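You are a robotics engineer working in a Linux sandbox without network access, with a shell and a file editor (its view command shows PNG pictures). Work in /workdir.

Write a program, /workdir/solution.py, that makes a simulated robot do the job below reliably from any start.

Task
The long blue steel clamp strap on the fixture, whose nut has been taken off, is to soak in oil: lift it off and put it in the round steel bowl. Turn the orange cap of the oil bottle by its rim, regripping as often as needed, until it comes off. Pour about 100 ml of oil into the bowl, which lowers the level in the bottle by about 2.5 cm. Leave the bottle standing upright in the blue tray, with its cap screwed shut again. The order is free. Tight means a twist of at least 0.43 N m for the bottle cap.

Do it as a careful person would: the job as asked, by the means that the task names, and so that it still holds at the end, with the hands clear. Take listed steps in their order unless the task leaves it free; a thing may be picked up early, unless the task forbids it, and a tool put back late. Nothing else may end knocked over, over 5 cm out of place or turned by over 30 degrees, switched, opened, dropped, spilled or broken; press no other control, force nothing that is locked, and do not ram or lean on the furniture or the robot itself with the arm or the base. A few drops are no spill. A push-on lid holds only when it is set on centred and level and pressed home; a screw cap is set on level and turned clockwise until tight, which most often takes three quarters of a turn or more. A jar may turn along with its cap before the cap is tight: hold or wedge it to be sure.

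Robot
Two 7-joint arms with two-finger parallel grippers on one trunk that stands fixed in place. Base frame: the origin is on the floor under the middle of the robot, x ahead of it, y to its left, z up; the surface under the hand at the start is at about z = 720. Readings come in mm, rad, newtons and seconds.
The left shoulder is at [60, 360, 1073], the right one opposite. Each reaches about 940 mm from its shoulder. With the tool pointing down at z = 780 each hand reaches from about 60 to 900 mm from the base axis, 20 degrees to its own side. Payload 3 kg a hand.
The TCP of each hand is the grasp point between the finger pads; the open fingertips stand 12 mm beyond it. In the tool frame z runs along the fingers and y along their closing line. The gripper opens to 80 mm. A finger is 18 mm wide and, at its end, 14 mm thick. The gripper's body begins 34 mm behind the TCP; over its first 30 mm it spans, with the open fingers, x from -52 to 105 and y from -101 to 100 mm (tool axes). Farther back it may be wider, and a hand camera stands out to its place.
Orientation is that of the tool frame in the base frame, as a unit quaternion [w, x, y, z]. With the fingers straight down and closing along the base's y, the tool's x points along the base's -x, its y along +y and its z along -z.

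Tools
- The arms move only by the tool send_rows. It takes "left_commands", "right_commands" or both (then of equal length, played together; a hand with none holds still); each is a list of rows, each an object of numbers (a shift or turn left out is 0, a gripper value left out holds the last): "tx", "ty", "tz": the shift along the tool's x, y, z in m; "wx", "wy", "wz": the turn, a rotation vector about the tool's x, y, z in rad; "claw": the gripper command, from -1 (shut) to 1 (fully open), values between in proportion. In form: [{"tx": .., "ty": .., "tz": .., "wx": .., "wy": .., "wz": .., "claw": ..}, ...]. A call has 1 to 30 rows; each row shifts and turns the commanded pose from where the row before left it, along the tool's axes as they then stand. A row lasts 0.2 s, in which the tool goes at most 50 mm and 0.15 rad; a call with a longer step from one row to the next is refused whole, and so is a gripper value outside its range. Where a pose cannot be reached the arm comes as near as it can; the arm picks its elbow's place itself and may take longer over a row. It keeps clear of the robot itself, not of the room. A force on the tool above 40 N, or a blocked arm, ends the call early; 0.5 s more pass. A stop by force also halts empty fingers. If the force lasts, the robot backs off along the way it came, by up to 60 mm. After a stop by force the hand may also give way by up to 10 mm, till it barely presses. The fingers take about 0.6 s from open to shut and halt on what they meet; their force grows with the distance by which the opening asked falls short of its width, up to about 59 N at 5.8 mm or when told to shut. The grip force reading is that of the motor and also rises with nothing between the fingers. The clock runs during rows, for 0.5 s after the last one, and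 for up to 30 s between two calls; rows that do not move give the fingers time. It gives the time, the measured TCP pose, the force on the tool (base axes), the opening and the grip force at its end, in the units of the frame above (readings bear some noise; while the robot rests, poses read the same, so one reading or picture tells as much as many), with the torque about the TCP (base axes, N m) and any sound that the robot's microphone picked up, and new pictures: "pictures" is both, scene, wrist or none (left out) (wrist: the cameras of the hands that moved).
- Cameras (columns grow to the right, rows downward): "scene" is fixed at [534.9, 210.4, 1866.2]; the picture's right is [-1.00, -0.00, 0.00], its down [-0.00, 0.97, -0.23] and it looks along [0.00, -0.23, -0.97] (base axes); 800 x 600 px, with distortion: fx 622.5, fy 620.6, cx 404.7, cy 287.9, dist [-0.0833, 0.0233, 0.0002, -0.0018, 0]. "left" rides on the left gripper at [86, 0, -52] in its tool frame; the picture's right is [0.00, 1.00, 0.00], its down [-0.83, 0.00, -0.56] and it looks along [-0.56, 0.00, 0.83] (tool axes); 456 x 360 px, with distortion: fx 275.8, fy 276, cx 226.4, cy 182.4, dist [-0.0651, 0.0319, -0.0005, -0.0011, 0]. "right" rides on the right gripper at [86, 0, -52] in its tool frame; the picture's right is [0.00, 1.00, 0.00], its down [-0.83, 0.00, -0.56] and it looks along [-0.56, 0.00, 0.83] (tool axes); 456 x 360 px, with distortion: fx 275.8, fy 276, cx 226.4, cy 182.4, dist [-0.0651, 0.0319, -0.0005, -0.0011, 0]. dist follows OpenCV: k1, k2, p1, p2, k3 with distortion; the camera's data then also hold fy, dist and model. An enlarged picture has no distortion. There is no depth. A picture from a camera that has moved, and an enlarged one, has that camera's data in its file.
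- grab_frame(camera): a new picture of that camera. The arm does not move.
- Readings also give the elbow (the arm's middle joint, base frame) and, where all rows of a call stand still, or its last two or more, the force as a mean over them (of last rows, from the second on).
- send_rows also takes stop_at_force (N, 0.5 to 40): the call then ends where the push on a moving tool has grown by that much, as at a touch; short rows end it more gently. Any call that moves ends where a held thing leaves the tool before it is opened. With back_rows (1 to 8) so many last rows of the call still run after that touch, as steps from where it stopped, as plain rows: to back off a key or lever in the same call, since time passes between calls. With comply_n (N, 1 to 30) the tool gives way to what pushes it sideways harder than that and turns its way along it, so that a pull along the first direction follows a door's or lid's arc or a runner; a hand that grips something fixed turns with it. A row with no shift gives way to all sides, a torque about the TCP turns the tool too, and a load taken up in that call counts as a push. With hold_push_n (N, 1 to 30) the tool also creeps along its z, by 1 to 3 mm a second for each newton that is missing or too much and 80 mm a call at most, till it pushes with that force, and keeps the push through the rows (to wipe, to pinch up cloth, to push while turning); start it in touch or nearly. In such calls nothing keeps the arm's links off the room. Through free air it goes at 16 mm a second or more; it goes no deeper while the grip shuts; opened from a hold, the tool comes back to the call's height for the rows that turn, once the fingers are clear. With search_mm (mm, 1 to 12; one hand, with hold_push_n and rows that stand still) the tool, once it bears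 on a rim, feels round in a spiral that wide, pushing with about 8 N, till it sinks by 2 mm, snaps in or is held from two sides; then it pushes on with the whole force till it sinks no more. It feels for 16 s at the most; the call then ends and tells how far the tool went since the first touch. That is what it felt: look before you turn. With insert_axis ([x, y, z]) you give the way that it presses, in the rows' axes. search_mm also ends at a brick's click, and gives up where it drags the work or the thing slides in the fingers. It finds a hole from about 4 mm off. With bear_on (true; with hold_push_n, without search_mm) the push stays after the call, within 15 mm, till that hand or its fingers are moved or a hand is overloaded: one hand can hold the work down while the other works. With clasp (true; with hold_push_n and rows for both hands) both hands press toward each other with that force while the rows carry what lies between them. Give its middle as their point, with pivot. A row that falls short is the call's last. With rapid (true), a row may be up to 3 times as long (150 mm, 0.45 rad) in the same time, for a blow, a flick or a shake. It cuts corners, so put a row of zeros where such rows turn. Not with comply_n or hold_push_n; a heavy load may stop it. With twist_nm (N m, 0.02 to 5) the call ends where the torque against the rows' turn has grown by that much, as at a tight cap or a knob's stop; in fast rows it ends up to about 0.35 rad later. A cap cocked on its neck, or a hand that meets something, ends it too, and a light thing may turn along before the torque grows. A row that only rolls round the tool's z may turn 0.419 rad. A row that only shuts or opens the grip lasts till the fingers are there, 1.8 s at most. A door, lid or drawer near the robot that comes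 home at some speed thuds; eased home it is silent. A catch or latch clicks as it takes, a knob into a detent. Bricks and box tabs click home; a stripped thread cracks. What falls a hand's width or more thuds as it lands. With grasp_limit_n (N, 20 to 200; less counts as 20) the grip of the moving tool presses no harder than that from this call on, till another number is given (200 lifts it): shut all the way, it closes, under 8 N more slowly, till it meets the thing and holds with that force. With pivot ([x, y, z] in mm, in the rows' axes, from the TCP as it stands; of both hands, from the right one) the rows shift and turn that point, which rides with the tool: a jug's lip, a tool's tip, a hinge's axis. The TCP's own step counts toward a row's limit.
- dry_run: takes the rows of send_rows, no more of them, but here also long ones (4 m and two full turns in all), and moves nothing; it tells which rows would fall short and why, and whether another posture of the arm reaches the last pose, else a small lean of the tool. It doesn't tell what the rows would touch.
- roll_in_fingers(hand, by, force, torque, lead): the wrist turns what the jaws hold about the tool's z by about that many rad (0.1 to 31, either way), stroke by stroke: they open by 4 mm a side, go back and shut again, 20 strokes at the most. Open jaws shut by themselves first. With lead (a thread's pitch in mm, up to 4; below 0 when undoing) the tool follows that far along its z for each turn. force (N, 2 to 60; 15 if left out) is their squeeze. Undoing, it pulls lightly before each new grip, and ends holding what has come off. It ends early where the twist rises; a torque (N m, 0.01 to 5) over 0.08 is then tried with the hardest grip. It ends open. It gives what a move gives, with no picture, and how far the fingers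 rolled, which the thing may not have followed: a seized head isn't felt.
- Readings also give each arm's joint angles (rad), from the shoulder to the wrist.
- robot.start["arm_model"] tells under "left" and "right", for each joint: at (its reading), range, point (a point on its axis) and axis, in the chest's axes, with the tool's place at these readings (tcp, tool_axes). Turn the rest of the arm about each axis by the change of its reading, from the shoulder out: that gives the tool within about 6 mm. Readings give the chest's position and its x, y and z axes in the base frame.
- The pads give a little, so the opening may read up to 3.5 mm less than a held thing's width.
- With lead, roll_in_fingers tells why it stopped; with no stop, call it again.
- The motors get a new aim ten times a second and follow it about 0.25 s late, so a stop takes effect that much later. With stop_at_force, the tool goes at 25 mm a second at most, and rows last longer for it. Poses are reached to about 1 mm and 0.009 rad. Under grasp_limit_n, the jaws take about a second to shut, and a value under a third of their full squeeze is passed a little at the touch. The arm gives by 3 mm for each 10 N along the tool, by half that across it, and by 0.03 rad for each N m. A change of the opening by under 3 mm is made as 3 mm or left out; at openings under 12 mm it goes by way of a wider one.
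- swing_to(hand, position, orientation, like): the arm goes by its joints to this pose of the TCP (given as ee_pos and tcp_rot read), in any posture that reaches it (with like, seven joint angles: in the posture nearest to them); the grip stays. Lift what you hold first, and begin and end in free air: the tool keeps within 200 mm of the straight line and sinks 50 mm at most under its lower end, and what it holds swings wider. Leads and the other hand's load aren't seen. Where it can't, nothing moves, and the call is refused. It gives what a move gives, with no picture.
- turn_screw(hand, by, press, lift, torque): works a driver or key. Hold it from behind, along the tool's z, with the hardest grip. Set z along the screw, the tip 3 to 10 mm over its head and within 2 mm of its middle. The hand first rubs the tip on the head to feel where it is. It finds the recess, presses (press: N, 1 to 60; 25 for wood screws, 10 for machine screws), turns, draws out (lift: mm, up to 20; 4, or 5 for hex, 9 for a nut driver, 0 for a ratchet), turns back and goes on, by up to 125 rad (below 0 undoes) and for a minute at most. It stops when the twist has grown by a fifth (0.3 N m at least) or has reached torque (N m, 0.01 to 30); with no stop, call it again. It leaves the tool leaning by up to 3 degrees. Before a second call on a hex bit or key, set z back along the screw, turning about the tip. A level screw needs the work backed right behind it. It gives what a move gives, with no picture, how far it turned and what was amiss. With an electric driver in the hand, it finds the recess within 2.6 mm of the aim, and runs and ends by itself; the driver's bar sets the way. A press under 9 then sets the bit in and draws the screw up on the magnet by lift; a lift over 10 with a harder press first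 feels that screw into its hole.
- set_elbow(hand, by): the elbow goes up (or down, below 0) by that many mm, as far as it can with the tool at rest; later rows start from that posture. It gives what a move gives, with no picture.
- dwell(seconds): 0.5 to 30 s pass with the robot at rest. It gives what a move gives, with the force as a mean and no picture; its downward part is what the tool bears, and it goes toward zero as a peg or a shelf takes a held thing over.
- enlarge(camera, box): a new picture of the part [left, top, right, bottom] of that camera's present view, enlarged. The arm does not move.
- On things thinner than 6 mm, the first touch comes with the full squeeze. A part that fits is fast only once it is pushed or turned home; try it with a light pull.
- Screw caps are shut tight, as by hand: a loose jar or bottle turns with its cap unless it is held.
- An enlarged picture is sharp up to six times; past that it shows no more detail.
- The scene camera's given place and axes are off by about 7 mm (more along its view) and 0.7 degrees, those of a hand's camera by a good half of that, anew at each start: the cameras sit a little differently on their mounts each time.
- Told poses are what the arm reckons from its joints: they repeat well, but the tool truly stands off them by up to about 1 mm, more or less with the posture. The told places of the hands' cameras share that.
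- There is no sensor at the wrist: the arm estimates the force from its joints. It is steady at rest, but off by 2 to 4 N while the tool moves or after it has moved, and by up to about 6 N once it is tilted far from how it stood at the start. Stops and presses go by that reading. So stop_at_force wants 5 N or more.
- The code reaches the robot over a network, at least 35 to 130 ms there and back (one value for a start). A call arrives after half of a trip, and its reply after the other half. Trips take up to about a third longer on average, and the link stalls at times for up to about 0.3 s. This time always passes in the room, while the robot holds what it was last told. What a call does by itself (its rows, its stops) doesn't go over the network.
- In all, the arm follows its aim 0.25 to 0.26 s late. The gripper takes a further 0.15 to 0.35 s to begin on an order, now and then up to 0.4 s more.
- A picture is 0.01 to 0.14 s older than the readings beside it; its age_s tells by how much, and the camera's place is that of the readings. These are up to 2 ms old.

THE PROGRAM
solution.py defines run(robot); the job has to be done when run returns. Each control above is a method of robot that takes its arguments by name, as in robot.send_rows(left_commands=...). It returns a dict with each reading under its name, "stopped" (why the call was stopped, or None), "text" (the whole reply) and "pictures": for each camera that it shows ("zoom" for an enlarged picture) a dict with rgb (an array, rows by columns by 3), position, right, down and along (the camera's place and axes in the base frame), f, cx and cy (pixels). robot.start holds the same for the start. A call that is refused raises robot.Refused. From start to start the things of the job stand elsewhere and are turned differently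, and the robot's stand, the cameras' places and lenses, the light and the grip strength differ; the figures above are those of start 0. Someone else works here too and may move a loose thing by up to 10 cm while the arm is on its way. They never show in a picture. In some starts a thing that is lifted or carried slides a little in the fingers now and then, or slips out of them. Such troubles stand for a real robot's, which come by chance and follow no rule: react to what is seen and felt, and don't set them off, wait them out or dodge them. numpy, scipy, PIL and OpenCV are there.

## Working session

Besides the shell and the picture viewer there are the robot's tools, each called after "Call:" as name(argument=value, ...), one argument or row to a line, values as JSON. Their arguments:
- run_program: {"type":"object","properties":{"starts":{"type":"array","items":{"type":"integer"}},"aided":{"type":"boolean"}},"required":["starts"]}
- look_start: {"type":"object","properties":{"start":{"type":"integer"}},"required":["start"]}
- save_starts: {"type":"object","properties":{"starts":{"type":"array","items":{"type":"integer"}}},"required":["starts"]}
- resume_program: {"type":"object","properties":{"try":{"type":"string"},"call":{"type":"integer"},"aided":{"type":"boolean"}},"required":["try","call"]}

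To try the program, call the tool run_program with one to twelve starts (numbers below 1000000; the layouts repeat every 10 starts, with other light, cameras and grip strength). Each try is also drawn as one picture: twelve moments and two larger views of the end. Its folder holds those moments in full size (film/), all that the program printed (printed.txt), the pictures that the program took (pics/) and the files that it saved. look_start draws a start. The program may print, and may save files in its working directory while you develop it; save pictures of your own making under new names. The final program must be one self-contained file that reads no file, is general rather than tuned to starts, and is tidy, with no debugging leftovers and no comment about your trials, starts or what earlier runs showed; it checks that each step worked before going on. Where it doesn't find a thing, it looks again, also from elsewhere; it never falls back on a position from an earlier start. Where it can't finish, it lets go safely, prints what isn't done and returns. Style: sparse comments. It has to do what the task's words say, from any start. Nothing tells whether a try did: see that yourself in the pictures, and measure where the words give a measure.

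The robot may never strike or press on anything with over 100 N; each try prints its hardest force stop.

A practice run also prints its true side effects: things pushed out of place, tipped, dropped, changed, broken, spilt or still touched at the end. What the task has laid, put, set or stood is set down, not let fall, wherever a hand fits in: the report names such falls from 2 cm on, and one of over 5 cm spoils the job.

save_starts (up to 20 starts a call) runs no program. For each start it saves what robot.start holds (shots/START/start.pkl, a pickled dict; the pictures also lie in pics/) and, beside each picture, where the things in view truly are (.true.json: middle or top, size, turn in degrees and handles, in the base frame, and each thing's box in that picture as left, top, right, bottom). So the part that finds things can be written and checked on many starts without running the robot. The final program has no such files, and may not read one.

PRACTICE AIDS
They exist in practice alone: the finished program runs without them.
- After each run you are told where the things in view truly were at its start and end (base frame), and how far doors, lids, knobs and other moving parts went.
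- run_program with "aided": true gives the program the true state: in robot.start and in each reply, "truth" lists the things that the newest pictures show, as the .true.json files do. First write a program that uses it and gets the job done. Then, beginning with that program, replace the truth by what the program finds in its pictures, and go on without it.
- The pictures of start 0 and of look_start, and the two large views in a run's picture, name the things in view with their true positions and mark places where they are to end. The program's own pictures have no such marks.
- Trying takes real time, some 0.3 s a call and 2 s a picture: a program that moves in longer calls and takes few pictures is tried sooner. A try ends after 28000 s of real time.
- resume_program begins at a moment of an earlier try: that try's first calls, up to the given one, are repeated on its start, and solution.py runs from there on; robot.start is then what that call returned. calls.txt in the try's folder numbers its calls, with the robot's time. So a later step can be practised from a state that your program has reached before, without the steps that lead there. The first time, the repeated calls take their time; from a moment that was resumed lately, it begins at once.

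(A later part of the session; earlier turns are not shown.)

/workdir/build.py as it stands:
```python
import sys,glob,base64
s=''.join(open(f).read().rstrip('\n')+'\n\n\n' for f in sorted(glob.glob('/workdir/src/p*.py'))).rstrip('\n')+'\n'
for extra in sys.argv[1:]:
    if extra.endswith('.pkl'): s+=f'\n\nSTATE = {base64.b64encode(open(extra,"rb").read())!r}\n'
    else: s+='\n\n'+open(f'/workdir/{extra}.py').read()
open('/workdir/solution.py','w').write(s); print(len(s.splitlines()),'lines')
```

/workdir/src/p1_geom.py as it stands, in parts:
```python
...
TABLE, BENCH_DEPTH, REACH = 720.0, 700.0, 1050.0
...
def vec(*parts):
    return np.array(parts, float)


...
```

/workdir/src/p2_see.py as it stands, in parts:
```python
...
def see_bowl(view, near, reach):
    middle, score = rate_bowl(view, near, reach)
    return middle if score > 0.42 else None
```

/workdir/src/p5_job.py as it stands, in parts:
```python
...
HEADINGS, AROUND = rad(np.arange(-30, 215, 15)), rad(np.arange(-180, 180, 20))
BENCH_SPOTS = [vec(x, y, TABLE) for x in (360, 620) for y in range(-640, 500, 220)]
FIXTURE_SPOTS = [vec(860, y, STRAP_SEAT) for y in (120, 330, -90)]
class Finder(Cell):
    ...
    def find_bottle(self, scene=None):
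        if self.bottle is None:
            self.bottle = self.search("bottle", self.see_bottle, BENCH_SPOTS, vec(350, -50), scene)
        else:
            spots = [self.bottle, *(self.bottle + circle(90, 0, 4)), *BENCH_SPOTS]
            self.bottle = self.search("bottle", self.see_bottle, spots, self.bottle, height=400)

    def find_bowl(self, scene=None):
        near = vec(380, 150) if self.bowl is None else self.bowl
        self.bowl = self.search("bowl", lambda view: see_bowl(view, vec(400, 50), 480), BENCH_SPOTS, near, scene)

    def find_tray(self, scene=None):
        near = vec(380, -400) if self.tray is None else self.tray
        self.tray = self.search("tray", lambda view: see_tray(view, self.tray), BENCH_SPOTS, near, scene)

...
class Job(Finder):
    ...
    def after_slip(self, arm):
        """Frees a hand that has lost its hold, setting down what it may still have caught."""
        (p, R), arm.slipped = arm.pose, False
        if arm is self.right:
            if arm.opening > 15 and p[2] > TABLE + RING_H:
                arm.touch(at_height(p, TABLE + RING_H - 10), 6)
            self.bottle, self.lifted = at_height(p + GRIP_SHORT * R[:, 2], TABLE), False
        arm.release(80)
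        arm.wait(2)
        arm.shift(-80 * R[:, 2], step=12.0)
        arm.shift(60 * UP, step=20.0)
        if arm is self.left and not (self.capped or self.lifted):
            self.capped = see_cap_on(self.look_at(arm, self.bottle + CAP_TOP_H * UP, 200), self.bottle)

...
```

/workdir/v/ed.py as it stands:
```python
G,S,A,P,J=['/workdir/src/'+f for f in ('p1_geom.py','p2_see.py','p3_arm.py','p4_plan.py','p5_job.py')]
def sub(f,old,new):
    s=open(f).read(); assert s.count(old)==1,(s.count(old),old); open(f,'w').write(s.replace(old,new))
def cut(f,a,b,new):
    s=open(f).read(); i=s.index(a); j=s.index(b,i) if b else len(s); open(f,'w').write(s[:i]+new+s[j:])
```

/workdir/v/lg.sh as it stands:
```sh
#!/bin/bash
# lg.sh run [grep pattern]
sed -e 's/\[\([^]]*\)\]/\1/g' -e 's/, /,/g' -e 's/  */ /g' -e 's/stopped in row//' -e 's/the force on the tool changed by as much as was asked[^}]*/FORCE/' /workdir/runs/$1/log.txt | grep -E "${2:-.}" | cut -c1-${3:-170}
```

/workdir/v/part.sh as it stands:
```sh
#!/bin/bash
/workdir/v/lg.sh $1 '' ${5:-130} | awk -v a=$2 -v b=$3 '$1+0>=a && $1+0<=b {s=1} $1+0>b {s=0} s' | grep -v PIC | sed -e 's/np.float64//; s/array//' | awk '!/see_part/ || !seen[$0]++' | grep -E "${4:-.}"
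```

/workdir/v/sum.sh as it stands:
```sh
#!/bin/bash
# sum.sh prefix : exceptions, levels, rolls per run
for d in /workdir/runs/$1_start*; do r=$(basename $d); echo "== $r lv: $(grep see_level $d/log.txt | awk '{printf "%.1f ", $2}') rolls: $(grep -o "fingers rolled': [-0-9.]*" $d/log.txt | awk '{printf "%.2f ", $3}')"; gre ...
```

```bash
cd /workdir; v/sum.sh 027; cat runs/027_start1015/printed.txt; ls runs/027_start1015 runs/027_start1015/film
```

```text
== 027_start1010 lv: 74.5 74.5 56.3 56.4 50.9 50.9  rolls: -5.41 4.19 0.02 
      1 !! 27 Again the left hand lost what it held
== 027_start1011 lv: 80.0 80.0 59.1 59.2 54.5 54.5  rolls: -4.89 4.08 0.17 
== 027_start1012 lv: 98.8 98.8 79.9 80.0 75.7 75.7 73.4 73.4  rolls: -5.41 4.03 0.04 
== 027_start1013 lv: 74.1 74.1 57.0 57.0 51.3 51.3 48.5 48.5  rolls: -5.41 4.00 0.02 
== 027_start1014 lv: 75.6 75.5 57.3 57.3 50.0 50.0  rolls: -5.93 4.43 0.04 
== 027_start1015 lv: 94.7 94.7 77.8 77.8 72.1 72.1 68.5 68.4  rolls: -5.24 4.38 0.04 
      1 !! 28 Again the left hand lost what it held
== 027_start1016 lv: 99.9 99.9 80.5 80.5 75.6 75.6  rolls: -5.41 4.15 0.02 
== 027_start1017 lv: 76.1 76.1 60.4 60.2 50.1 50.1  rolls: -6.11 4.22 0.04 
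== 027_start1018 lv: 80.2 80.3 62.8 62.8 56.6 56.6  rolls: -4.89 4.10 0.04 
== 027_start1019 lv: 85.9 85.9 68.3 68.3 62.5 62.5 60.2 60.3  rolls: -5.24 4.28 0.04 
runs/027_start1015:
calls.txt
film
film.png
log.txt
pics
printed.txt
solution.py
state_0_survey.pkl
state_106_close_bottle.pkl
state_133_empty_left_hand.pkl
state_133_put_away.pkl
state_151_empty_right_hand.pkl
state_151_lambda.pkl
state_18_soak_strap.pkl
state_54_empty_left_hand.pkl
state_54_pour.pkl

runs/027_start1015/film:
00_0s.png
01_12s.png
02_33s.png
03_60s.png
04_71s.png
05_103s.png
06_127s.png
07_170s.png
08_209s.png
09_269s.png
10_335s.png
11_379s.png
```

View /workdir/runs/027_start1015/film.png

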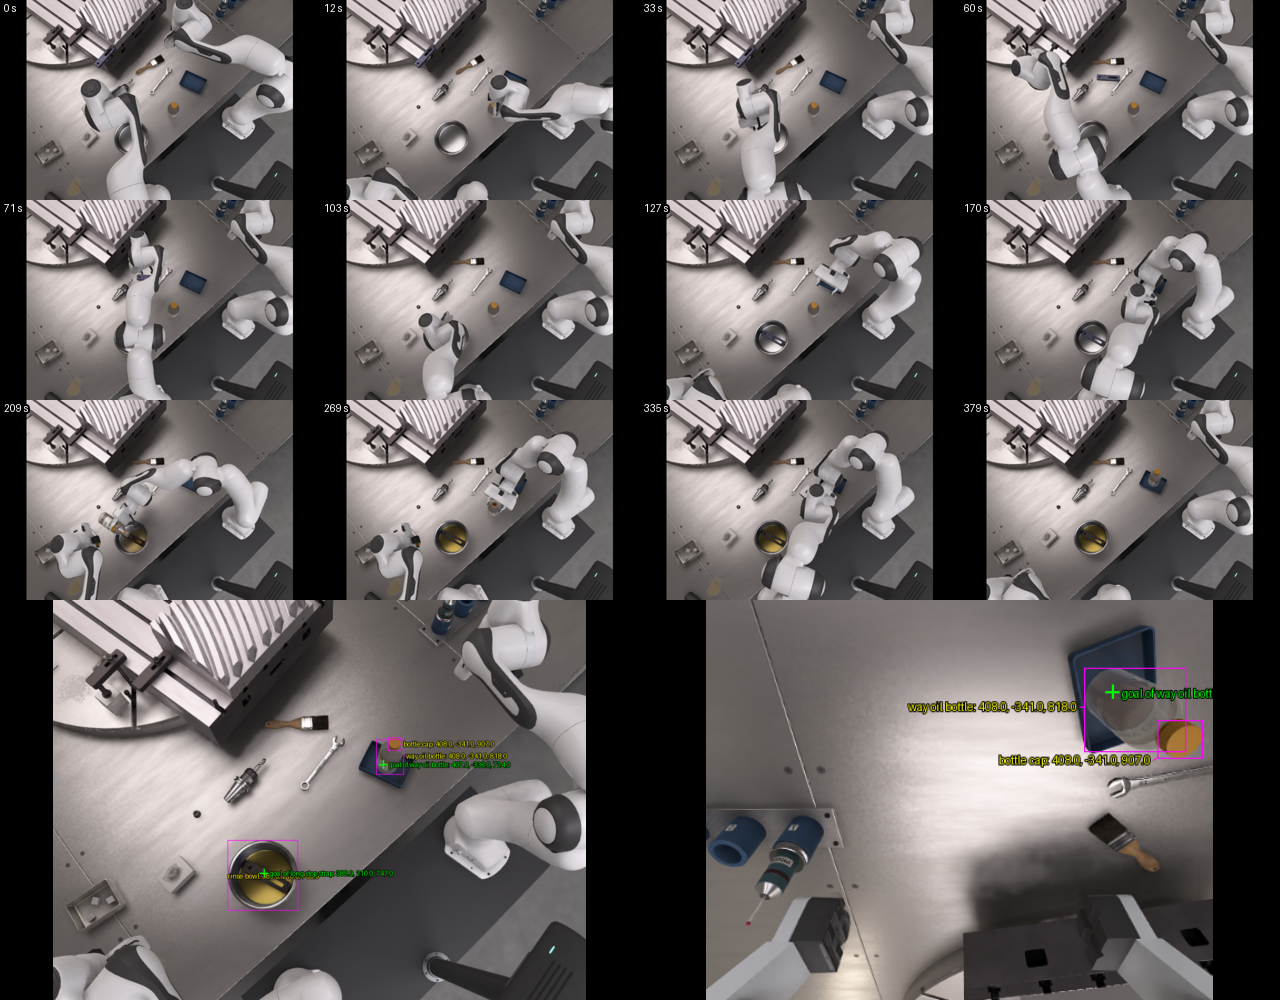

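```bash
cd /workdir && v/part.sh 027_start1015 19 45 . 220; echo; v/part.sh 027_start1010 22 32 . 220; sed -n 24,32p runs/027_start1015/calls.txt | cut -c1-300
```

```text
19 37 soak_strap>look_at>go send l 686.6,83.9,1167.8 o 80.0 F 1,2,1 
 see_strap 839.1 17.6 949.7 -79.2
21 42 soak_strap>lift_strap>go send l 822.3,112.5,1070.9 o 80.0 F 0,0,-1 
 see_strap 839. 19.6 949.8 -78.4
23 43 soak_strap>lift_strap send l 827.6,71.5,995.5 o 80.0 F 1,0,0 
24 46 soak_strap>lift_strap send l 833.6,46.1,958.7 o 80.0 F 1,-1,-1 
25 47 soak_strap>lift_strap send l 834.4,45.4,959.8 o 80.0 F 0,1,-1 
26 49 soak_strap>lift_strap send l 834.2,45.3,960.0 o 37.8 F 1,0,-2 
27 52 soak_strap>lift_strap send l 834.5,44.7,1016.3 o 37.8 F 0,0,-8 
28 54 soak_strap>lift_strap send l 778.8,33.2,1036.4 o 0.0 F 2,0,1 {'stopped': ' 6 (left hand): the held thing left the tool; the commanded pose is now the measured one','heard': 'thud'} 
!! 28 Again the left hand lost what it held
29 55 after_slip send l 778.9,32.8,1036.3 o 80.0 F 2,0,1 
30 58 after_slip dwel r 373.2,-573.8,1150.9 o 80.0 F 1,-1,0 
31 60 after_slip send l 768.1,82.5,1099.6 o 80.0 F 1,0,0 
32 62 after_slip send l 768.1,82.3,1159.4 o 80.0 F 2,0,0 
33 66 soak_strap>park>go send l 373.6,572.6,1146.2 o 80.0 F 1,1,-2 
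 see_strap 622.9 -130.9 739. -134.8
35 71 soak_strap>look_at>go send l 606.8,-125.3,937.6 o 80.0 F 0,0,0 
 see_strap 634.9 -132.2 729.8 -135.1
37 74 soak_strap>lift_strap>go send l 671.5,-95.2,868.0 o 80.0 F 0,0,1 
 see_strap 634.2 -131.3 729.4 -135. 
39 76 soak_strap>lift_strap send l 662.3,-104.2,783.2 o 80.0 F 1,1,1 
40 79 soak_strap>lift_strap send l 652.2,-113.6,738.9 o 80.0 F 2,0,0 
41 80 soak_strap>lift_strap send l 652.3,-111.8,739.0 o 80.0 F 1,0,-1 
42 82 soak_strap>lift_strap send l 652.3,-112.0,739.5 o 37.8 F 1,0,-1 
43 85 soak_strap>lift_strap send l 652.3,-112.1,795.7 o 37.8 F 1,0,-9 
44 86 soak_strap>lift_strap send l 652.5,-111.8,815.2 o 37.8 F 1,0,-9 
45 103 soak_strap>lower_strap>go send l 416.2,221.3,904.2 o 37.8 F 0,0,-8 

 see_strap 839.1 119.4 949.6 -78.9
23 42 soak_strap>lift_strap send l 831.1,163.7,1000.0 o 80.0 F 0,0,0 
24 46 soak_strap>lift_strap send l 834.1,144.5,960.1 o 80.0 F 0,2,3 
25 46 soak_strap>lift_strap send l 834.3,144.8,959.9 o 80.0 F 0,0,3 
26 48 soak_strap>lift_strap send l 834.4,145.0,959.5 o 37.8 F -1,1,4 
27 51 soak_strap>lift_strap send l 834.1,145.1,1009.9 o 0.0 F -1,1,1 {'stopped': ' 11 (left hand): the held thing left the tool; the commanded pose is now the measured one'} 
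!! 27 Again the left hand lost what it held
28 52 after_slip send l 834.3,145.5,1010.0 o 79.8 F 0,1,1 
29 55 after_slip dwel r 373.1,-574.1,1152.5 o 80.0 F -1,-3,-1 
30 57 after_slip send l 828.0,180.6,1081.7 o 79.8 F 1,-1,0 
31 59 after_slip send l 827.5,180.2,1141.5 o 79.8 F 0,1,2 
32 63 soak_strap>park>go send l 374.0,574.3,1149.3 o 79.8 F 0,0,0 
24 46.4 s send_rows
25 47.2 s send_rows
26 48.8 s send_rows
27 52.0 s send_rows
28 53.6 s send_rows
29 55.0 s send_rows
30 57.6 s dwell
31 59.9 s send_rows
32 61.5 s send_rows
```

```bash
cd /workdir && python3 - <<'E'
import sys; sys.path.insert(0,'v')
from ed import *
sub(J,'''BENCH_SPOTS = [vec(x, y, TABLE)''','''BENCH_MIDDLE = vec(400, 0, TABLE)
BENCH_SPOTS = [vec(x, y, TABLE)''')
sub(J,'BENCH_SPOTS, vec(350, -50), scene)','BENCH_SPOTS, BENCH_MIDDLE, scene)')
sub(J,'near = vec(380, 150) if self.bowl is None','near = BENCH_MIDDLE if self.bowl is None')
sub(J,'see_bowl(view, vec(400, 50), 480)','see_bowl(view, BENCH_MIDDLE, 530)')
sub(J,'near = vec(380, -400) if self.tray is None','near = BENCH_MIDDLE if self.tray is None')
sub(J,'''        (p, R), arm.slipped = arm.pose, False
''','''        print(f"Something slipped out of the {arm.side} hand.")
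        (p, R), arm.slipped = arm.pose, False
''')
E
python3 build.py; cat v/t_shots.py | head -50
```

```text
1513 lines
import sys; sys.path.insert(0,'v')
from ut import *
from multiprocessing import Pool
g=src(); globals().update(g)
LAY={0:((839,120),(426,147),(404,-33),(340,-175)),1:((839,120),(302,174),(308,-84),(304,-245)),2:((939,270),(482,356),(421,41),(394,-267)),3:((839,20),(311,8),(366,-226),(361,-627)),4:((839,120),(461,163),(253,98),(411,-406)),5:((839,20),(388,211),(346,-95),(407,-336)),6:((839,70),(343,35),(299,-250),(287,-673)),7:((839,20),(382,255),(457,-127),(396,-382)),8:((839,70),(307,270),(249,-17),(280,-254)),9:((839,120),(322,109),(321,-121),(351,-352))}
def one(s):
    out=[]
    for cam in ('scene','left','right'):
        f=f'/workdir/shots/{s}/pics/000_{cam}'; v=View(load(f)); th=json.load(open(f+'.true.json'))['things']; T=LAY[s%10]
        c=see_cap(v)
        for name,key,t,found in (('S','long stop strap',T[0],see_strap(v)),('W','rinse bowl',T[1],see_bowl(v,vec(400,50),480)),('C','bottle cap',T[2],c and c[0]),('T','hardware tray',T[3],see_tray(v))):
            box=[x['box'] for x in th if x['name']==key and 'box' in x and apart(x.get('centre',x.get('top')),t)<10]
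            inside=box and box[0][0]>1 and box[0][1]>1 and box[0][2]<v.size[1]-2 and box[0][3]<v.size[0]-2
            if found is not None: out.append((s,cam,name,'ok' if apart(found,t)<40 else 'FALSE',apart(found,t),found))
            elif inside: out.append((s,cam,name,'miss',0,box[0]))
    return out
if __name__=='__main__':
    S=sorted(int(d) for d in os.listdir('/workdir/shots'))
    with Pool(2) as P: R=sum(P.map(one,S),[])
    import collections,pickle; print(sorted(collections.Counter((r[2],r[1],r[3]) for r in R).items())); pickle.dump(R,open('/tmp/R.pkl','wb'))
    for r in R:
        if r[3]=='FALSE': print(r)
    ims=[]
    for r in R:
        if r[3]=='miss' and r[2] in (sys.argv[1:] or 'SWCT'):
            im=load(f'/workdir/shots/{r[0]}/pics/000_{r[1]}')['rgb']; b=r[5]; w=int(max(b[2]-b[0],b[3]-b[1])*1.4)+10
            c=cv2.resize(cv2.getRectSubPix(im,(w,w),((b[0]+b[2])/2,(b[1]+b[3])/2)),(140,140)); cv2.putText(c,f'{r[0]}{r[1][0]}{r[2]}',(2,12),0,.45,(0,255,0)); ims.append((r[2],c))
    ims=[i for _,i in sorted(ims,key=lambda x:x[0])]
    ims+=[ims[0]*0]*(-len(ims)%12); save('/tmp/m.png',np.vstack([np.hstack(ims[i:i+12]) for i in range(0,len(ims),12)]))
```

```bash
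cd /workdir && sed -i 's/see_bowl(v,vec(400,50),480)/see_bowl(v,BENCH_MIDDLE,530)/' v/t_shots.py && time python3 v/t_shots.py 2>&1 | tail -12
```

```text
[(('C', 'right', 'ok'), 7), (('C', 'scene', 'miss'), 5), (('C', 'scene', 'ok'), 75), (('S', 'left', 'miss'), 20), (('S', 'left', 'ok'), 53), (('S', 'right', 'miss'), 12), (('S', 'right', 'ok'), 22), (('S', 'scene', 'FALSE'), 1), (('S', 'scene', 'miss'), 1), (('S', 'scene', 'ok'), 78), (('T', 'right', 'ok'), 2), (('T', 'scene', 'ok'), 73), (('W', 'left', 'ok'), 24), (('W', 'scene', 'miss'), 5), (('W', 'scene', 'ok'), 75)]
(115, 'scene', 'S', 'FALSE', 46.13282003731813, array([850.56895129, -24.65866602, 949.97325116,  -1.3843061 ]))
real	0m26.179s
user	0m46.070s
sys	0m4.173s
```

```bash
cd /workdir && python3 build.py dev && python3 -c "import ast;ast.parse(open('solution.py').read())"
```

```text
1583 lines
```

Call:
run_program(
  starts=[1020,1021,1022,1023,1024,1025,1026,1027,1028,1029,1030,1031],
  aided=false,
)

```text
start 1020: the program ran to its end; ended at 320 s after 129 calls; force stops 0; side effects: none; picture: runs/028_start1020/film.png
truly, at the start (base frame, mm): long stop strap middle [839.0, 120.0, 950.0], turned -79.0 degrees; rinse bowl middle [426.0, 147.0, 760.0], turned 173.0 degrees; way oil bottle middle [404.0, -33.0, 814.0], turned 90.0 degrees; nut tray top [340.0, -175.0, 724.0], turned -34.0 degrees; bottle cap middle [404.0, -33.0, 903.0], turned 90.0 degrees
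truly, at the end (base frame, mm): long stop strap middle [424.0, 151.0, 734.0], turned 140.0 degrees; rinse bowl middle [426.0, 147.0, 760.0], turned 173.0 degrees; way oil bottle middle [335.0, -176.0, 818.0], turned 90.0 degrees; nut tray top [340.0, -175.0, 724.0], turned -34.0 degrees

start 1021: the program ran to its end; ended at 330 s after 130 calls; force stops 0; side effects: none; picture: runs/028_start1021/film.png
truly, at the start (base frame, mm): long stop strap middle [839.0, 120.0, 950.0], turned -79.0 degrees; rinse bowl middle [302.0, 174.0, 760.0], turned 22.0 degrees; way oil bottle middle [308.0, -84.0, 814.0], turned 53.0 degrees; nut tray top [304.0, -245.0, 724.0], turned -86.0 degrees; front left clamp stud middle [845.0, 88.0, 948.0], turned -79.0 degrees; bottle cap middle [308.0, -84.0, 903.0], turned 53.0 degrees; ball-nose milling tool middle [675.0, 154.0, 750.0], turned 8.0 degrees
truly, at the end (base frame, mm): rinse bowl middle [302.0, 174.0, 760.0], turned 22.0 degrees; way oil bottle middle [303.0, -249.0, 818.0], turned 38.0 degrees; nut tray top [304.0, -245.0, 724.0], turned -86.0 degrees; bottle cap middle [303.0, -249.0, 908.0], turned -49.0 degrees

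start 1022: the program ran to its end; ended at 326 s after 129 calls; force stops 0; side effects: none; picture: runs/028_start1022/film.png
truly, at the start (base frame, mm): long stop strap middle [939.0, 270.0, 950.0], turned -79.0 degrees; rinse bowl middle [482.0, 356.0, 760.0], turned 121.0 degrees; way oil bottle middle [421.0, 41.0, 814.0], turned -163.0 degrees; bottle cap middle [421.0, 41.0, 903.0], turned -163.0 degrees; chip brush middle [673.0, -20.0, 728.0], turned -98.0 degrees; front right flange nut middle [1042.0, -253.0, 971.0], turned -79.0 degrees
truly, at the end (base frame, mm): long stop strap middle [477.0, 356.0, 734.0], turned 180.0 degrees; rinse bowl middle [481.0, 356.0, 760.0], turned 121.0 degrees; way oil bottle middle [395.0, -262.0, 818.0], turned -164.0 degrees; nut tray top [394.0, -267.0, 724.0], turned 155.0 degrees; bottle cap middle [395.0, -262.0, 907.0], turned 103.0 degrees

start 1023: the program ran to its end; ended at 319 s after 129 calls; force stops 0; side effects: none; picture: runs/028_start1023/film.png
truly, at the start (base frame, mm): long stop strap middle [839.0, 20.0, 950.0], turned -79.0 degrees; rinse bowl middle [311.0, 8.0, 760.0], turned 173.0 degrees; way oil bottle middle [366.0, -226.0, 814.0], turned 68.0 degrees; nut tray top [361.0, -627.0, 724.0], turned 176.0 degrees; bottle cap middle [366.0, -226.0, 903.0], turned 68.0 degrees; aluminium test block middle [580.0, 420.0, 740.0], turned -85.0 degrees
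truly, at the end (base frame, mm): long stop strap middle [310.0, 7.0, 734.0], turned 120.0 degrees; rinse bowl middle [311.0, 8.0, 760.0], turned 173.0 degrees; way oil bottle middle [355.0, -635.0, 818.0], turned 70.0 degrees; nut tray top [361.0, -627.0, 724.0], turned 176.0 degrees; bottle cap middle [355.0, -635.0, 907.0], turned -26.0 degrees; hardware tray middle [361.0, -627.0, 735.0], turned 176.0 degrees

start 1024: the program ran to its end; ended at 370 s after 147 calls; force stops 0; side effects: none; picture: runs/028_start1024/film.png
truly, at the start (base frame, mm): long stop strap middle [839.0, 120.0, 950.0], turned -79.0 degrees; rinse bowl middle [461.0, 163.0, 760.0], turned 71.0 degrees; way oil bottle middle [253.0, 98.0, 814.0], turned -133.0 degrees; nut tray top [411.0, -406.0, 724.0], turned 108.0 degrees; front left clamp stud middle [845.0, 88.0, 948.0], turned -79.0 degrees; chip brush middle [557.0, -170.0, 728.0], turned -98.0 degrees; ball-nose milling tool middle [675.0, 154.0, 750.0], turned 8.0 degrees
truly, at the end (base frame, mm): long stop strap middle [461.0, 166.0, 734.0], turned 120.0 degrees; rinse bowl middle [461.0, 163.0, 760.0], turned 71.0 degrees; way oil bottle middle [409.0, -408.0, 818.0], turned -144.0 degrees; nut tray top [411.0, -406.0, 724.0], turned 108.0 degrees; bottle cap middle [409.0, -408.0, 907.0], turned 121.0 degrees
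Something slipped out of the left hand.

start 1025: the program ran to its end; ended at 323 s after 128 calls; force stops 0; side effects: none; picture: runs/028_start1025/film.png
truly, at the start (base frame, mm): long stop strap middle [839.0, 20.0, 950.0], turned -79.0 degrees; rinse bowl middle [388.0, 211.0, 760.0], turned 25.0 degrees; way oil bottle middle [346.0, -95.0, 814.0], turned 155.0 degrees; nut tray top [407.0, -336.0, 724.0], turned 22.0 degrees; bottle cap middle [346.0, -95.0, 903.0], turned 155.0 degrees
truly, at the end (base frame, mm): rinse bowl middle [388.0, 211.0, 760.0], turned 25.0 degrees; way oil bottle middle [408.0, -338.0, 818.0], turned 135.0 degrees; nut tray top [407.0, -336.0, 724.0], turned 22.0 degrees; bottle cap middle [408.0, -338.0, 907.0], turned 51.0 degrees

start 1026: the program ran to its end; ended at 346 s after 129 calls; force stops 0; side effects: none; picture: runs/028_start1026/film.png
truly, at the start (base frame, mm): long stop strap middle [839.0, 70.0, 950.0], turned -79.0 degrees; rinse bowl middle [343.0, 35.0, 760.0], turned -146.0 degrees; way oil bottle middle [299.0, -250.0, 814.0], turned 143.0 degrees; nut tray top [287.0, -673.0, 724.0], turned 154.0 degrees; bottle cap middle [299.0, -250.0, 903.0], turned 143.0 degrees; front left clamp stud middle [845.0, 38.0, 948.0], turned -79.0 degrees
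truly, at the end (base frame, mm): long stop strap middle [340.0, 37.0, 734.0], turned 140.0 degrees; rinse bowl middle [343.0, 35.0, 760.0], turned -146.0 degrees; way oil bottle middle [285.0, -673.0, 818.0], turned 128.0 degrees; nut tray top [287.0, -673.0, 724.0], turned 154.0 degrees; bottle cap middle [285.0, -673.0, 907.0], turned -177.0 degrees; hardware tray middle [287.0, -673.0, 735.0], turned 154.0 degrees

start 1027: the program ran to its end; ended at 333 s after 129 calls; force stops 0; side effects: none; picture: runs/028_start1027/film.png
truly, at the start (base frame, mm): long stop strap middle [839.0, 20.0, 950.0], turned -79.0 degrees; rinse bowl middle [382.0, 255.0, 760.0], turned -148.0 degrees; way oil bottle middle [457.0, -127.0, 814.0], turned -11.0 degrees; nut tray top [396.0, -382.0, 724.0], turned 158.0 degrees; bottle cap middle [457.0, -127.0, 903.0], turned -11.0 degrees; front left clamp stud middle [845.0, -12.0, 948.0], turned -79.0 degrees; ball-nose milling tool middle [675.0, 54.0, 750.0], turned 8.0 degrees
truly, at the end (base frame, mm): rinse bowl middle [382.0, 255.0, 760.0], turned -148.0 degrees; way oil bottle middle [397.0, -382.0, 818.0], turned -11.0 degrees; nut tray top [396.0, -382.0, 724.0], turned 157.0 degrees; bottle cap middle [397.0, -382.0, 907.0], turned -55.0 degrees

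start 1028: the program ran to its end; ended at 332 s after 130 calls; force stops 0; side effects: none; picture: runs/028_start1028/film.png
truly, at the start (base frame, mm): long stop strap middle [839.0, 70.0, 950.0], turned -79.0 degrees; rinse bowl middle [307.0, 270.0, 760.0], turned -19.0 degrees; way oil bottle middle [249.0, -17.0, 814.0], turned -162.0 degrees; nut tray top [280.0, -254.0, 724.0], turned 179.0 degrees; front left clamp stud middle [845.0, 38.0, 948.0], turned -79.0 degrees
truly, at the end (base frame, mm): long stop strap middle [309.0, 269.0, 734.0], turned 140.0 degrees; rinse bowl middle [307.0, 270.0, 760.0], turned -19.0 degrees; way oil bottle middle [279.0, -257.0, 818.0], turned -163.0 degrees; nut tray top [280.0, -254.0, 724.0], turned 179.0 degrees; bottle cap middle [279.0, -257.0, 907.0], turned 85.0 degrees

start 1029: the program ran to its end; ended at 350 s after 131 calls; force stops 0; side effects: none; picture: runs/028_start1029/film.png
truly, at the start (base frame, mm): long stop strap middle [839.0, 120.0, 950.0], turned -79.0 degrees; rinse bowl middle [322.0, 109.0, 760.0], turned 170.0 degrees; way oil bottle middle [321.0, -121.0, 814.0], turned 31.0 degrees; nut tray top [351.0, -352.0, 724.0], turned -140.0 degrees; front left clamp stud middle [845.0, 88.0, 948.0], turned -79.0 degrees; bottle cap middle [321.0, -121.0, 903.0], turned 31.0 degrees; spanner middle [560.0, -327.0, 725.0], turned -78.0 degrees; ball-nose milling tool middle [675.0, 154.0, 750.0], turned 8.0 degrees; chip brush middle [700.0, -347.0, 728.0], turned -98.0 degrees; front right flange nut middle [942.0, -402.0, 971.0], turned -79.0 degrees
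truly, at the end (base frame, mm): rinse bowl middle [322.0, 109.0, 760.0], turned 170.0 degrees; way oil bottle middle [350.0, -356.0, 818.0], turned 0.0 degrees; nut tray top [351.0, -352.0, 724.0], turned -140.0 degrees; bottle cap middle [350.0, -356.0, 907.0], turned -78.0 degrees

start 1030: the program ran to its end; ended at 322 s after 130 calls; force stops 0; side effects: none; picture: runs/028_start1030/film.png
truly, at the start (base frame, mm): long stop strap middle [839.0, 120.0, 950.0], turned -79.0 degrees; rinse bowl middle [426.0, 147.0, 760.0], turned 173.0 degrees; way oil bottle middle [404.0, -33.0, 814.0], turned 90.0 degrees; nut tray top [340.0, -175.0, 724.0], turned -34.0 degrees; bottle cap middle [404.0, -33.0, 903.0], turned 90.0 degrees; front left clamp stud middle [845.0, 88.0, 948.0], turned -79.0 degrees
truly, at the end (base frame, mm): long stop strap middle [423.0, 151.0, 734.0], turned 140.0 degrees; rinse bowl middle [425.0, 148.0, 760.0], turned 173.0 degrees; way oil bottle middle [341.0, -178.0, 818.0], turned 91.0 degrees; nut tray top [340.0, -175.0, 724.0], turned -34.0 degrees

start 1031: the program ran to its end; ended at 331 s after 130 calls; force stops 0; side effects: none; picture: runs/028_start1031/film.png
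truly, at the start (base frame, mm): long stop strap middle [839.0, 120.0, 950.0], turned -79.0 degrees; rinse bowl middle [302.0, 174.0, 760.0], turned 22.0 degrees; way oil bottle middle [308.0, -84.0, 814.0], turned 53.0 degrees; nut tray top [304.0, -245.0, 724.0], turned -86.0 degrees; front left clamp stud middle [845.0, 88.0, 948.0], turned -79.0 degrees; ball-nose milling tool middle [675.0, 154.0, 750.0], turned 8.0 degrees; bottle cap middle [308.0, -84.0, 903.0], turned 53.0 degrees
truly, at the end (base frame, mm): long stop strap middle [300.0, 176.0, 734.0], turned 140.0 degrees; rinse bowl middle [302.0, 174.0, 760.0], turned 22.0 degrees; way oil bottle middle [301.0, -247.0, 818.0], turned 45.0 degrees; nut tray top [304.0, -245.0, 724.0], turned -86.0 degrees; bottle cap middle [301.0, -247.0, 907.0], turned -54.0 degrees
```

```bash
cd /workdir; v/sum.sh 028; v/part.sh 028_start1024 25 36 . 200; grep -h "twist" runs/028_start102[0-3]/log.txt | cut -c1-330
```

```text
== 028_start1020 lv: 95.6 95.6 78.9 78.9 71.5 71.5  rolls: -5.24 4.36 0.02 
== 028_start1021 lv: 95.0 95.0 77.1 77.0 70.4 70.4  rolls: -4.89 4.10 0.04 
== 028_start1022 lv: 95.8 95.8 77.9 77.9 71.1 71.1  rolls: -5.58 4.03 0.04 
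== 028_start1023 lv: 75.4 75.4 59.9 59.9 49.0 49.0  rolls: -5.41 4.01 0.02 
== 028_start1024 lv: 73.8 73.8 58.3 58.3 48.3 48.3  rolls: -5.93 4.43 0.17 
      1 !! 27 Again the left hand lost what it held
== 028_start1025 lv: 73.0 73.0 55.2 55.1 45.7 45.8  rolls: -5.24 4.38 0.02 
== 028_start1026 lv: 94.4 94.4 79.0 79.0 67.1 67.1  rolls: -7.16 4.17 0.04 
== 028_start1027 lv: 72.5 72.5 58.3 58.3 47.4 47.4  rolls: -6.11 4.28 0.02 
== 028_start1028 lv: 71.7 71.6 54.8 54.8 47.1 47.2  rolls: -4.89 4.10 0.04 
== 028_start1029 lv: 75.4 75.4 58.1 58.1 51.0 50.9  rolls: -5.93 4.42 0.02 
== 028_start1030 lv: 81.3 81.4 61.4 61.4 56.6 56.5  rolls: -5.41 4.21 0.02 
== 028_start1031 lv: 87.5 87.5 75.1 75.2 63.7 63.8  rolls: -4.89 4.08 0.17 
25 48 soak_strap>lift_strap send l 833.8,145.1,960.1 o 80.0 F -1,0,0 
26 50 soak_strap>lift_strap send l 833.6,144.6,959.1 o 37.8 F -3,2,0 
27 52 soak_strap>lift_strap send l 834.4,144.7,989.5 o 0.0 F -2,0,0 {'stopped': ' 7 (left hand): the held thing left the tool; the commanded pose is now the measured one'} 
!! 27 Again the left hand lost what it held
28 54 after_slip send l 834.3,144.4,988.3 o 79.8 F -1,0,0 
29 57 after_slip dwel r 372.0,-574.9,1148.8 o 80.0 F 1,0,1 
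30 59 after_slip send l 825.6,186.0,1056.4 o 79.8 F -1,-2,-1 
31 61 after_slip send l 825.3,186.0,1116.8 o 79.8 F 0,0,-2 
32 65 soak_strap>park>go send l 374.9,575.7,1149.4 o 79.8 F 0,1,0 
 see_strap 821.8 117.9 950. -77.8
34 70 soak_strap>look_at>go send l 720.6,97.2,1175.1 o 79.8 F -2,1,0 
 see_strap 837.5 117. 949.7 -78.1
36 75 soak_strap>lift_strap>go send l 819.2,199.7,1076.6 o 79.8 F -1,-2,0 
99 257 close_bottle>seat_cap>roll_cap roll l [401.8, -32.5, 906.8] o 53.0 F [0, 1, 2] {'stopped': 'the twist at the wrist rose to the torque asked for', 'fingers rolled': 4.363, 'strokes': 4} q7 -0.71
107 279 close_bottle>roll_cap roll l [402.0, -32.5, 906.9] o 52.3 F [0, -1, 0] {'stopped': 'the twist at the wrist rose to the torque asked for', 'fingers rolled': 0.017, 'strokes': 2} q7 -0.61
100 265 close_bottle>seat_cap>roll_cap roll l [305.4, -86.6, 907.5] o 54.0 F [-1, -2, 1] {'stopped': 'the twist at the wrist rose to the torque asked for', 'fingers rolled': 4.102, 'strokes': 4} q7 -0.36
108 288 close_bottle>roll_cap roll l [305.8, -87.3, 908.2] o 53.5 F [-2, -3, -2] {'stopped': 'the twist at the wrist rose to the torque asked for', 'fingers rolled': 0.035, 'strokes': 2} q7 -0.28
99 263 close_bottle>seat_cap>roll_cap roll l [420.6, 41.3, 908.9] o 53.0 F [1, 0, 0] {'stopped': 'the twist at the wrist rose to the torque asked for', 'fingers rolled': 4.032, 'strokes': 4} q7 -0.84
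107 284 close_bottle>roll_cap roll l [421.3, 38.2, 908.0] o 52.4 F [0, 0, 0] {'stopped': 'the twist at the wrist rose to the torque asked for', 'fingers rolled': 0.035, 'strokes': 2} q7 -0.78
99 254 close_bottle>seat_cap>roll_cap roll l [364.0, -226.9, 908.0] o 53.0 F [2, 1, -2] {'stopped': 'the twist at the wrist rose to the torque asked for', 'fingers rolled': 4.014, 'strokes': 4} q7 -0.44
107 276 close_bottle>roll_cap roll l [364.3, -226.9, 907.0] o 52.4 F [2, 1, -1] {'stopped': 'the twist at the wrist rose to the torque asked for', 'fingers rolled': 0.017, 'strokes': 2} q7 -0.34
```

Call:
run_program(
  starts=[2032,2033,2034,2035,2036,2037,2038,2039,2040,2041,2042,2043],
  aided=false,
)

```text
start 2032: the program ran to its end; ended at 329 s after 129 calls; force stops 0; side effects: none; picture: runs/029_start2032/film.png
truly, at the start (base frame, mm): long stop strap middle [939.0, 270.0, 950.0], turned -79.0 degrees; rinse bowl middle [482.0, 356.0, 760.0], turned 121.0 degrees; way oil bottle middle [421.0, 41.0, 814.0], turned -163.0 degrees; nut tray top [394.0, -267.0, 724.0], turned 155.0 degrees; bottle cap middle [421.0, 41.0, 903.0], turned -163.0 degrees
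truly, at the end (base frame, mm): long stop strap middle [477.0, 356.0, 734.0], turned -180.0 degrees; rinse bowl middle [481.0, 356.0, 760.0], turned 121.0 degrees; way oil bottle middle [390.0, -269.0, 818.0], turned -164.0 degrees; nut tray top [394.0, -267.0, 724.0], turned 155.0 degrees; bottle cap middle [390.0, -269.0, 907.0], turned 103.0 degrees

start 2033: the program ran to its end; ended at 373 s after 156 calls; force stops 0; side effects: none; picture: runs/029_start2033/film.png
truly, at the start (base frame, mm): long stop strap middle [839.0, 20.0, 950.0], turned -79.0 degrees; rinse bowl middle [311.0, 8.0, 760.0], turned 173.0 degrees; way oil bottle middle [366.0, -226.0, 814.0], turned 68.0 degrees; nut tray top [361.0, -627.0, 724.0], turned 176.0 degrees; bottle cap middle [366.0, -226.0, 903.0], turned 68.0 degrees
truly, at the end (base frame, mm): rinse bowl middle [311.0, 8.0, 760.0], turned 173.0 degrees; way oil bottle middle [361.0, -629.0, 818.0], turned 92.0 degrees; nut tray top [361.0, -627.0, 724.0], turned 176.0 degrees; bottle cap middle [361.0, -629.0, 907.0], turned -11.0 degrees; hardware tray middle [361.0, -627.0, 735.0], turned 176.0 degrees
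Something slipped out of the right hand.

start 2034: the program ran to its end; ended at 326 s after 130 calls; force stops 0; side effects: none; picture: runs/029_start2034/film.png
truly, at the start (base frame, mm): long stop strap middle [839.0, 120.0, 950.0], turned -79.0 degrees; rinse bowl middle [461.0, 163.0, 760.0], turned 71.0 degrees; way oil bottle middle [253.0, 98.0, 814.0], turned -133.0 degrees; nut tray top [411.0, -406.0, 724.0], turned 108.0 degrees; front left clamp stud middle [845.0, 88.0, 948.0], turned -79.0 degrees; bottle cap middle [253.0, 98.0, 903.0], turned -133.0 degrees
truly, at the end (base frame, mm): rinse bowl middle [460.0, 164.0, 760.0], turned 71.0 degrees; way oil bottle middle [413.0, -408.0, 818.0], turned -148.0 degrees; nut tray top [411.0, -406.0, 724.0], turned 108.0 degrees; bottle cap middle [413.0, -408.0, 907.0], turned 123.0 degrees

start 2035: the program ran to its end; ended at 319 s after 129 calls; force stops 0; side effects: none; picture: runs/029_start2035/film.png
truly, at the start (base frame, mm): long stop strap middle [839.0, 20.0, 950.0], turned -79.0 degrees; rinse bowl middle [388.0, 211.0, 760.0], turned 25.0 degrees; way oil bottle middle [346.0, -95.0, 814.0], turned 155.0 degrees; nut tray top [407.0, -336.0, 724.0], turned 22.0 degrees; bottle cap middle [346.0, -95.0, 903.0], turned 155.0 degrees; front right flange nut middle [942.0, -502.0, 971.0], turned -79.0 degrees; front right clamp stud middle [942.0, -502.0, 956.0], turned -79.0 degrees; spanner middle [560.0, -180.0, 725.0], turned -78.0 degrees; hardware tray middle [407.0, -336.0, 735.0], turned 22.0 degrees
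truly, at the end (base frame, mm): long stop strap middle [384.0, 212.0, 734.0], turned 160.0 degrees; rinse bowl middle [388.0, 211.0, 760.0], turned 25.0 degrees; way oil bottle middle [407.0, -333.0, 818.0], turned 133.0 degrees; nut tray top [407.0, -336.0, 724.0], turned 22.0 degrees; bottle cap middle [407.0, -333.0, 907.0], turned 50.0 degrees

start 2036: the program ran to its end; ended at 385 s after 148 calls; force stops 0; side effects: none; picture: runs/029_start2036/film.png
truly, at the start (base frame, mm): long stop strap middle [839.0, 70.0, 950.0], turned -79.0 degrees; rinse bowl middle [343.0, 35.0, 760.0], turned -146.0 degrees; way oil bottle middle [299.0, -250.0, 814.0], turned 143.0 degrees; bottle cap middle [299.0, -250.0, 903.0], turned 143.0 degrees
truly, at the end (base frame, mm): long stop strap middle [339.0, 35.0, 734.0], turned -160.0 degrees; rinse bowl middle [343.0, 35.0, 760.0], turned -146.0 degrees; way oil bottle middle [285.0, -674.0, 818.0], turned 134.0 degrees; nut tray top [287.0, -673.0, 724.0], turned 154.0 degrees; bottle cap middle [285.0, -674.0, 907.0], turned 163.0 degrees; hardware tray middle [287.0, -673.0, 735.0], turned 154.0 degrees

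start 2037: the program ran to its end; ended at 373 s after 148 calls; force stops 0; side effects: none; picture: runs/029_start2037/film.png
truly, at the start (base frame, mm): long stop strap middle [839.0, 20.0, 950.0], turned -79.0 degrees; rinse bowl middle [382.0, 255.0, 760.0], turned -148.0 degrees; way oil bottle middle [457.0, -127.0, 814.0], turned -11.0 degrees; nut tray top [396.0, -382.0, 724.0], turned 157.0 degrees; bottle cap middle [457.0, -127.0, 903.0], turned -11.0 degrees; front left clamp stud middle [845.0, -12.0, 948.0], turned -79.0 degrees
truly, at the end (base frame, mm): long stop strap middle [378.0, 254.0, 734.0], turned -140.0 degrees; rinse bowl middle [381.0, 255.0, 760.0], turned -148.0 degrees; way oil bottle middle [394.0, -385.0, 818.0], turned -15.0 degrees; nut tray top [396.0, -382.0, 724.0], turned 157.0 degrees; bottle cap middle [394.0, -385.0, 907.0], turned 32.0 degrees

start 2038: the program ran to its end; ended at 338 s after 130 calls; force stops 0; side effects: none; picture: runs/029_start2038/film.png
truly, at the start (base frame, mm): long stop strap middle [839.0, 70.0, 950.0], turned -79.0 degrees; rinse bowl middle [307.0, 270.0, 760.0], turned -19.0 degrees; way oil bottle middle [249.0, -17.0, 814.0], turned -162.0 degrees; nut tray top [280.0, -254.0, 724.0], turned 179.0 degrees; front left clamp stud middle [845.0, 38.0, 948.0], turned -79.0 degrees; bottle cap middle [249.0, -17.0, 903.0], turned -162.0 degrees
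truly, at the end (base frame, mm): long stop strap middle [305.0, 271.0, 734.0], turned 120.0 degrees; rinse bowl middle [307.0, 270.0, 760.0], turned -19.0 degrees; way oil bottle middle [280.0, -257.0, 818.0], turned -163.0 degrees; nut tray top [280.0, -254.0, 724.0], turned 179.0 degrees; bottle cap middle [280.0, -257.0, 907.0], turned 84.0 degrees

start 2039: the program ran to its end; ended at 336 s after 146 calls; force stops 0; side effects: none; picture: runs/029_start2039/film.png
truly, at the start (base frame, mm): long stop strap middle [839.0, 120.0, 950.0], turned -79.0 degrees; rinse bowl middle [322.0, 109.0, 760.0], turned 170.0 degrees; way oil bottle middle [321.0, -121.0, 814.0], turned 31.0 degrees; nut tray top [351.0, -352.0, 724.0], turned -140.0 degrees; front left clamp stud middle [845.0, 88.0, 948.0], turned -79.0 degrees; bottle cap middle [321.0, -121.0, 903.0], turned 31.0 degrees; ball-nose milling tool middle [675.0, 154.0, 750.0], turned 8.0 degrees; spanner middle [560.0, -327.0, 725.0], turned -78.0 degrees; front right flange nut middle [942.0, -402.0, 971.0], turned -79.0 degrees; front right clamp stud middle [942.0, -402.0, 956.0], turned -79.0 degrees; chip brush middle [700.0, -347.0, 728.0], turned -98.0 degrees
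truly, at the end (base frame, mm): long stop strap middle [319.0, 110.0, 734.0], turned 140.0 degrees; rinse bowl middle [322.0, 109.0, 760.0], turned 170.0 degrees; way oil bottle middle [352.0, -359.0, 818.0], turned -15.0 degrees; nut tray top [351.0, -352.0, 724.0], turned -139.0 degrees; bottle cap middle [352.0, -359.0, 907.0], turned -78.0 degrees

start 2040: the program ran to its end; ended at 319 s after 130 calls; force stops 0; side effects: none; picture: runs/029_start2040/film.png
truly, at the start (base frame, mm): long stop strap middle [839.0, 120.0, 950.0], turned -79.0 degrees; rinse bowl middle [426.0, 147.0, 760.0], turned 173.0 degrees; way oil bottle middle [404.0, -33.0, 814.0], turned 90.0 degrees; nut tray top [340.0, -175.0, 724.0], turned -34.0 degrees; bottle cap middle [404.0, -33.0, 903.0], turned 90.0 degrees
truly, at the end (base frame, mm): long stop strap middle [423.0, 147.0, 734.0], turned 140.0 degrees; rinse bowl middle [426.0, 147.0, 760.0], turned 173.0 degrees; way oil bottle middle [339.0, -176.0, 818.0], turned 90.0 degrees; nut tray top [340.0, -175.0, 724.0], turned -34.0 degrees

start 2041: the program ran to its end; ended at 361 s after 146 calls; force stops 0; side effects: none; picture: runs/029_start2041/film.png
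truly, at the start (base frame, mm): long stop strap middle [839.0, 120.0, 950.0], turned -79.0 degrees; rinse bowl middle [302.0, 174.0, 760.0], turned 22.0 degrees; way oil bottle middle [308.0, -84.0, 814.0], turned 53.0 degrees; nut tray top [304.0, -245.0, 724.0], turned -86.0 degrees; bottle cap middle [308.0, -84.0, 903.0], turned 53.0 degrees; front right flange nut middle [942.0, -402.0, 971.0], turned -79.0 degrees; chip brush middle [577.0, -170.0, 728.0], turned -98.0 degrees; front left clamp stud middle [845.0, 88.0, 948.0], turned -79.0 degrees; front right clamp stud middle [942.0, -402.0, 956.0], turned -79.0 degrees
truly, at the end (base frame, mm): rinse bowl middle [302.0, 174.0, 760.0], turned 22.0 degrees; way oil bottle middle [305.0, -250.0, 818.0], turned 30.0 degrees; nut tray top [304.0, -245.0, 724.0], turned -86.0 degrees; bottle cap middle [305.0, -250.0, 907.0], turned -57.0 degrees
Something slipped out of the left hand.

start 2042: the program ran to its end; ended at 321 s after 129 calls; force stops 0; side effects: none; picture: runs/029_start2042/film.png
truly, at the start (base frame, mm): long stop strap middle [939.0, 270.0, 950.0], turned -79.0 degrees; rinse bowl middle [482.0, 356.0, 760.0], turned 121.0 degrees; way oil bottle middle [421.0, 41.0, 814.0], turned -163.0 degrees; nut tray top [394.0, -267.0, 724.0], turned 155.0 degrees; bottle cap middle [421.0, 41.0, 903.0], turned -163.0 degrees; spanner middle [533.0, 0.0, 725.0], turned -78.0 degrees
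truly, at the end (base frame, mm): long stop strap middle [479.0, 357.0, 734.0], turned 180.0 degrees; rinse bowl middle [482.0, 356.0, 760.0], turned 121.0 degrees; way oil bottle middle [392.0, -267.0, 818.0], turned -164.0 degrees; nut tray top [394.0, -267.0, 724.0], turned 155.0 degrees; bottle cap middle [392.0, -267.0, 907.0], turned 102.0 degrees

start 2043: the program ran to its end; ended at 380 s after 165 calls; force stops 0; side effects: none; picture: runs/029_start2043/film.png
truly, at the start (base frame, mm): long stop strap middle [839.0, 20.0, 950.0], turned -79.0 degrees; rinse bowl middle [311.0, 8.0, 760.0], turned 173.0 degrees; way oil bottle middle [366.0, -226.0, 814.0], turned 68.0 degrees; nut tray top [361.0, -627.0, 724.0], turned 176.0 degrees; bottle cap middle [366.0, -226.0, 903.0], turned 68.0 degrees; front left clamp stud middle [845.0, -12.0, 948.0], turned -79.0 degrees; ball-nose milling tool middle [675.0, 54.0, 750.0], turned 8.0 degrees; spanner middle [560.0, -355.0, 725.0], turned -78.0 degrees
truly, at the end (base frame, mm): rinse bowl middle [311.0, 8.0, 760.0], turned 173.0 degrees; way oil bottle middle [362.0, -627.0, 818.0], turned 75.0 degrees; nut tray top [361.0, -627.0, 724.0], turned 176.0 degrees; bottle cap middle [362.0, -627.0, 907.0], turned -26.0 degrees; hardware tray middle [361.0, -627.0, 735.0], turned 176.0 degrees
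```

```bash
cd /workdir; v/sum.sh 029
```

```text
== 029_start2032 lv: 73.1 73.1 57.6 57.7 48.4 48.4  rolls: -5.58 4.29 0.02 
== 029_start2033 lv: 79.4 79.4 59.5 59.5 56.6 56.6 54.5 54.5  rolls: -5.41 4.00 0.02 
      1 !! 123 Again the right hand lost what it held
      1 !! 131 Again the bottle was not where it had been seen
== 029_start2034 lv: 74.9 74.9 56.2 56.2 49.5 49.5  rolls: -5.93 4.00 0.02 
== 029_start2035 lv: 78.5 78.4 61.5 61.5 52.6 52.6  rolls: -5.24 4.36 0.04 
== 029_start2036 lv: 76.7 76.7 64.0 64.0 53.1 53.1  rolls: -5.93 4.10 0.04 
== 029_start2037 lv: 91.9 91.9 74.7 74.8 68.7 68.8 68.4 68.4 64.2 64.2  rolls: -6.11 4.24 0.02 
== 029_start2038 lv: 74.5 74.5 56.3 56.3 50.7 50.7  rolls: -5.58 4.08 0.02 
== 029_start2039 lv: 82.1 82.1 62.9 62.9 57.5 57.6  rolls: -5.06 4.28 0.04 
      1 !! 74 Again the bottle keeps sliding in the fingers
== 029_start2040 lv: 88.7 88.7 72.1 72.0 62.9 62.9  rolls: -5.41 4.19 0.02 
== 029_start2041 lv: 85.7 85.7 72.4 72.4 59.9 59.9  rolls: -4.89 4.26 0.04 
      1 !! 27 Again the left hand lost what it held
== 029_start2042 lv: 83.3 83.4 66.7 66.7 58.5 58.4  rolls: -5.58 4.29 0.04 
== 029_start2043 lv: 76.8 76.8 59.1 59.2 52.5 52.5  rolls: -5.76 4.10 0.02 
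      1 !! 93 Again the bottle keeps sliding in the fingers
```

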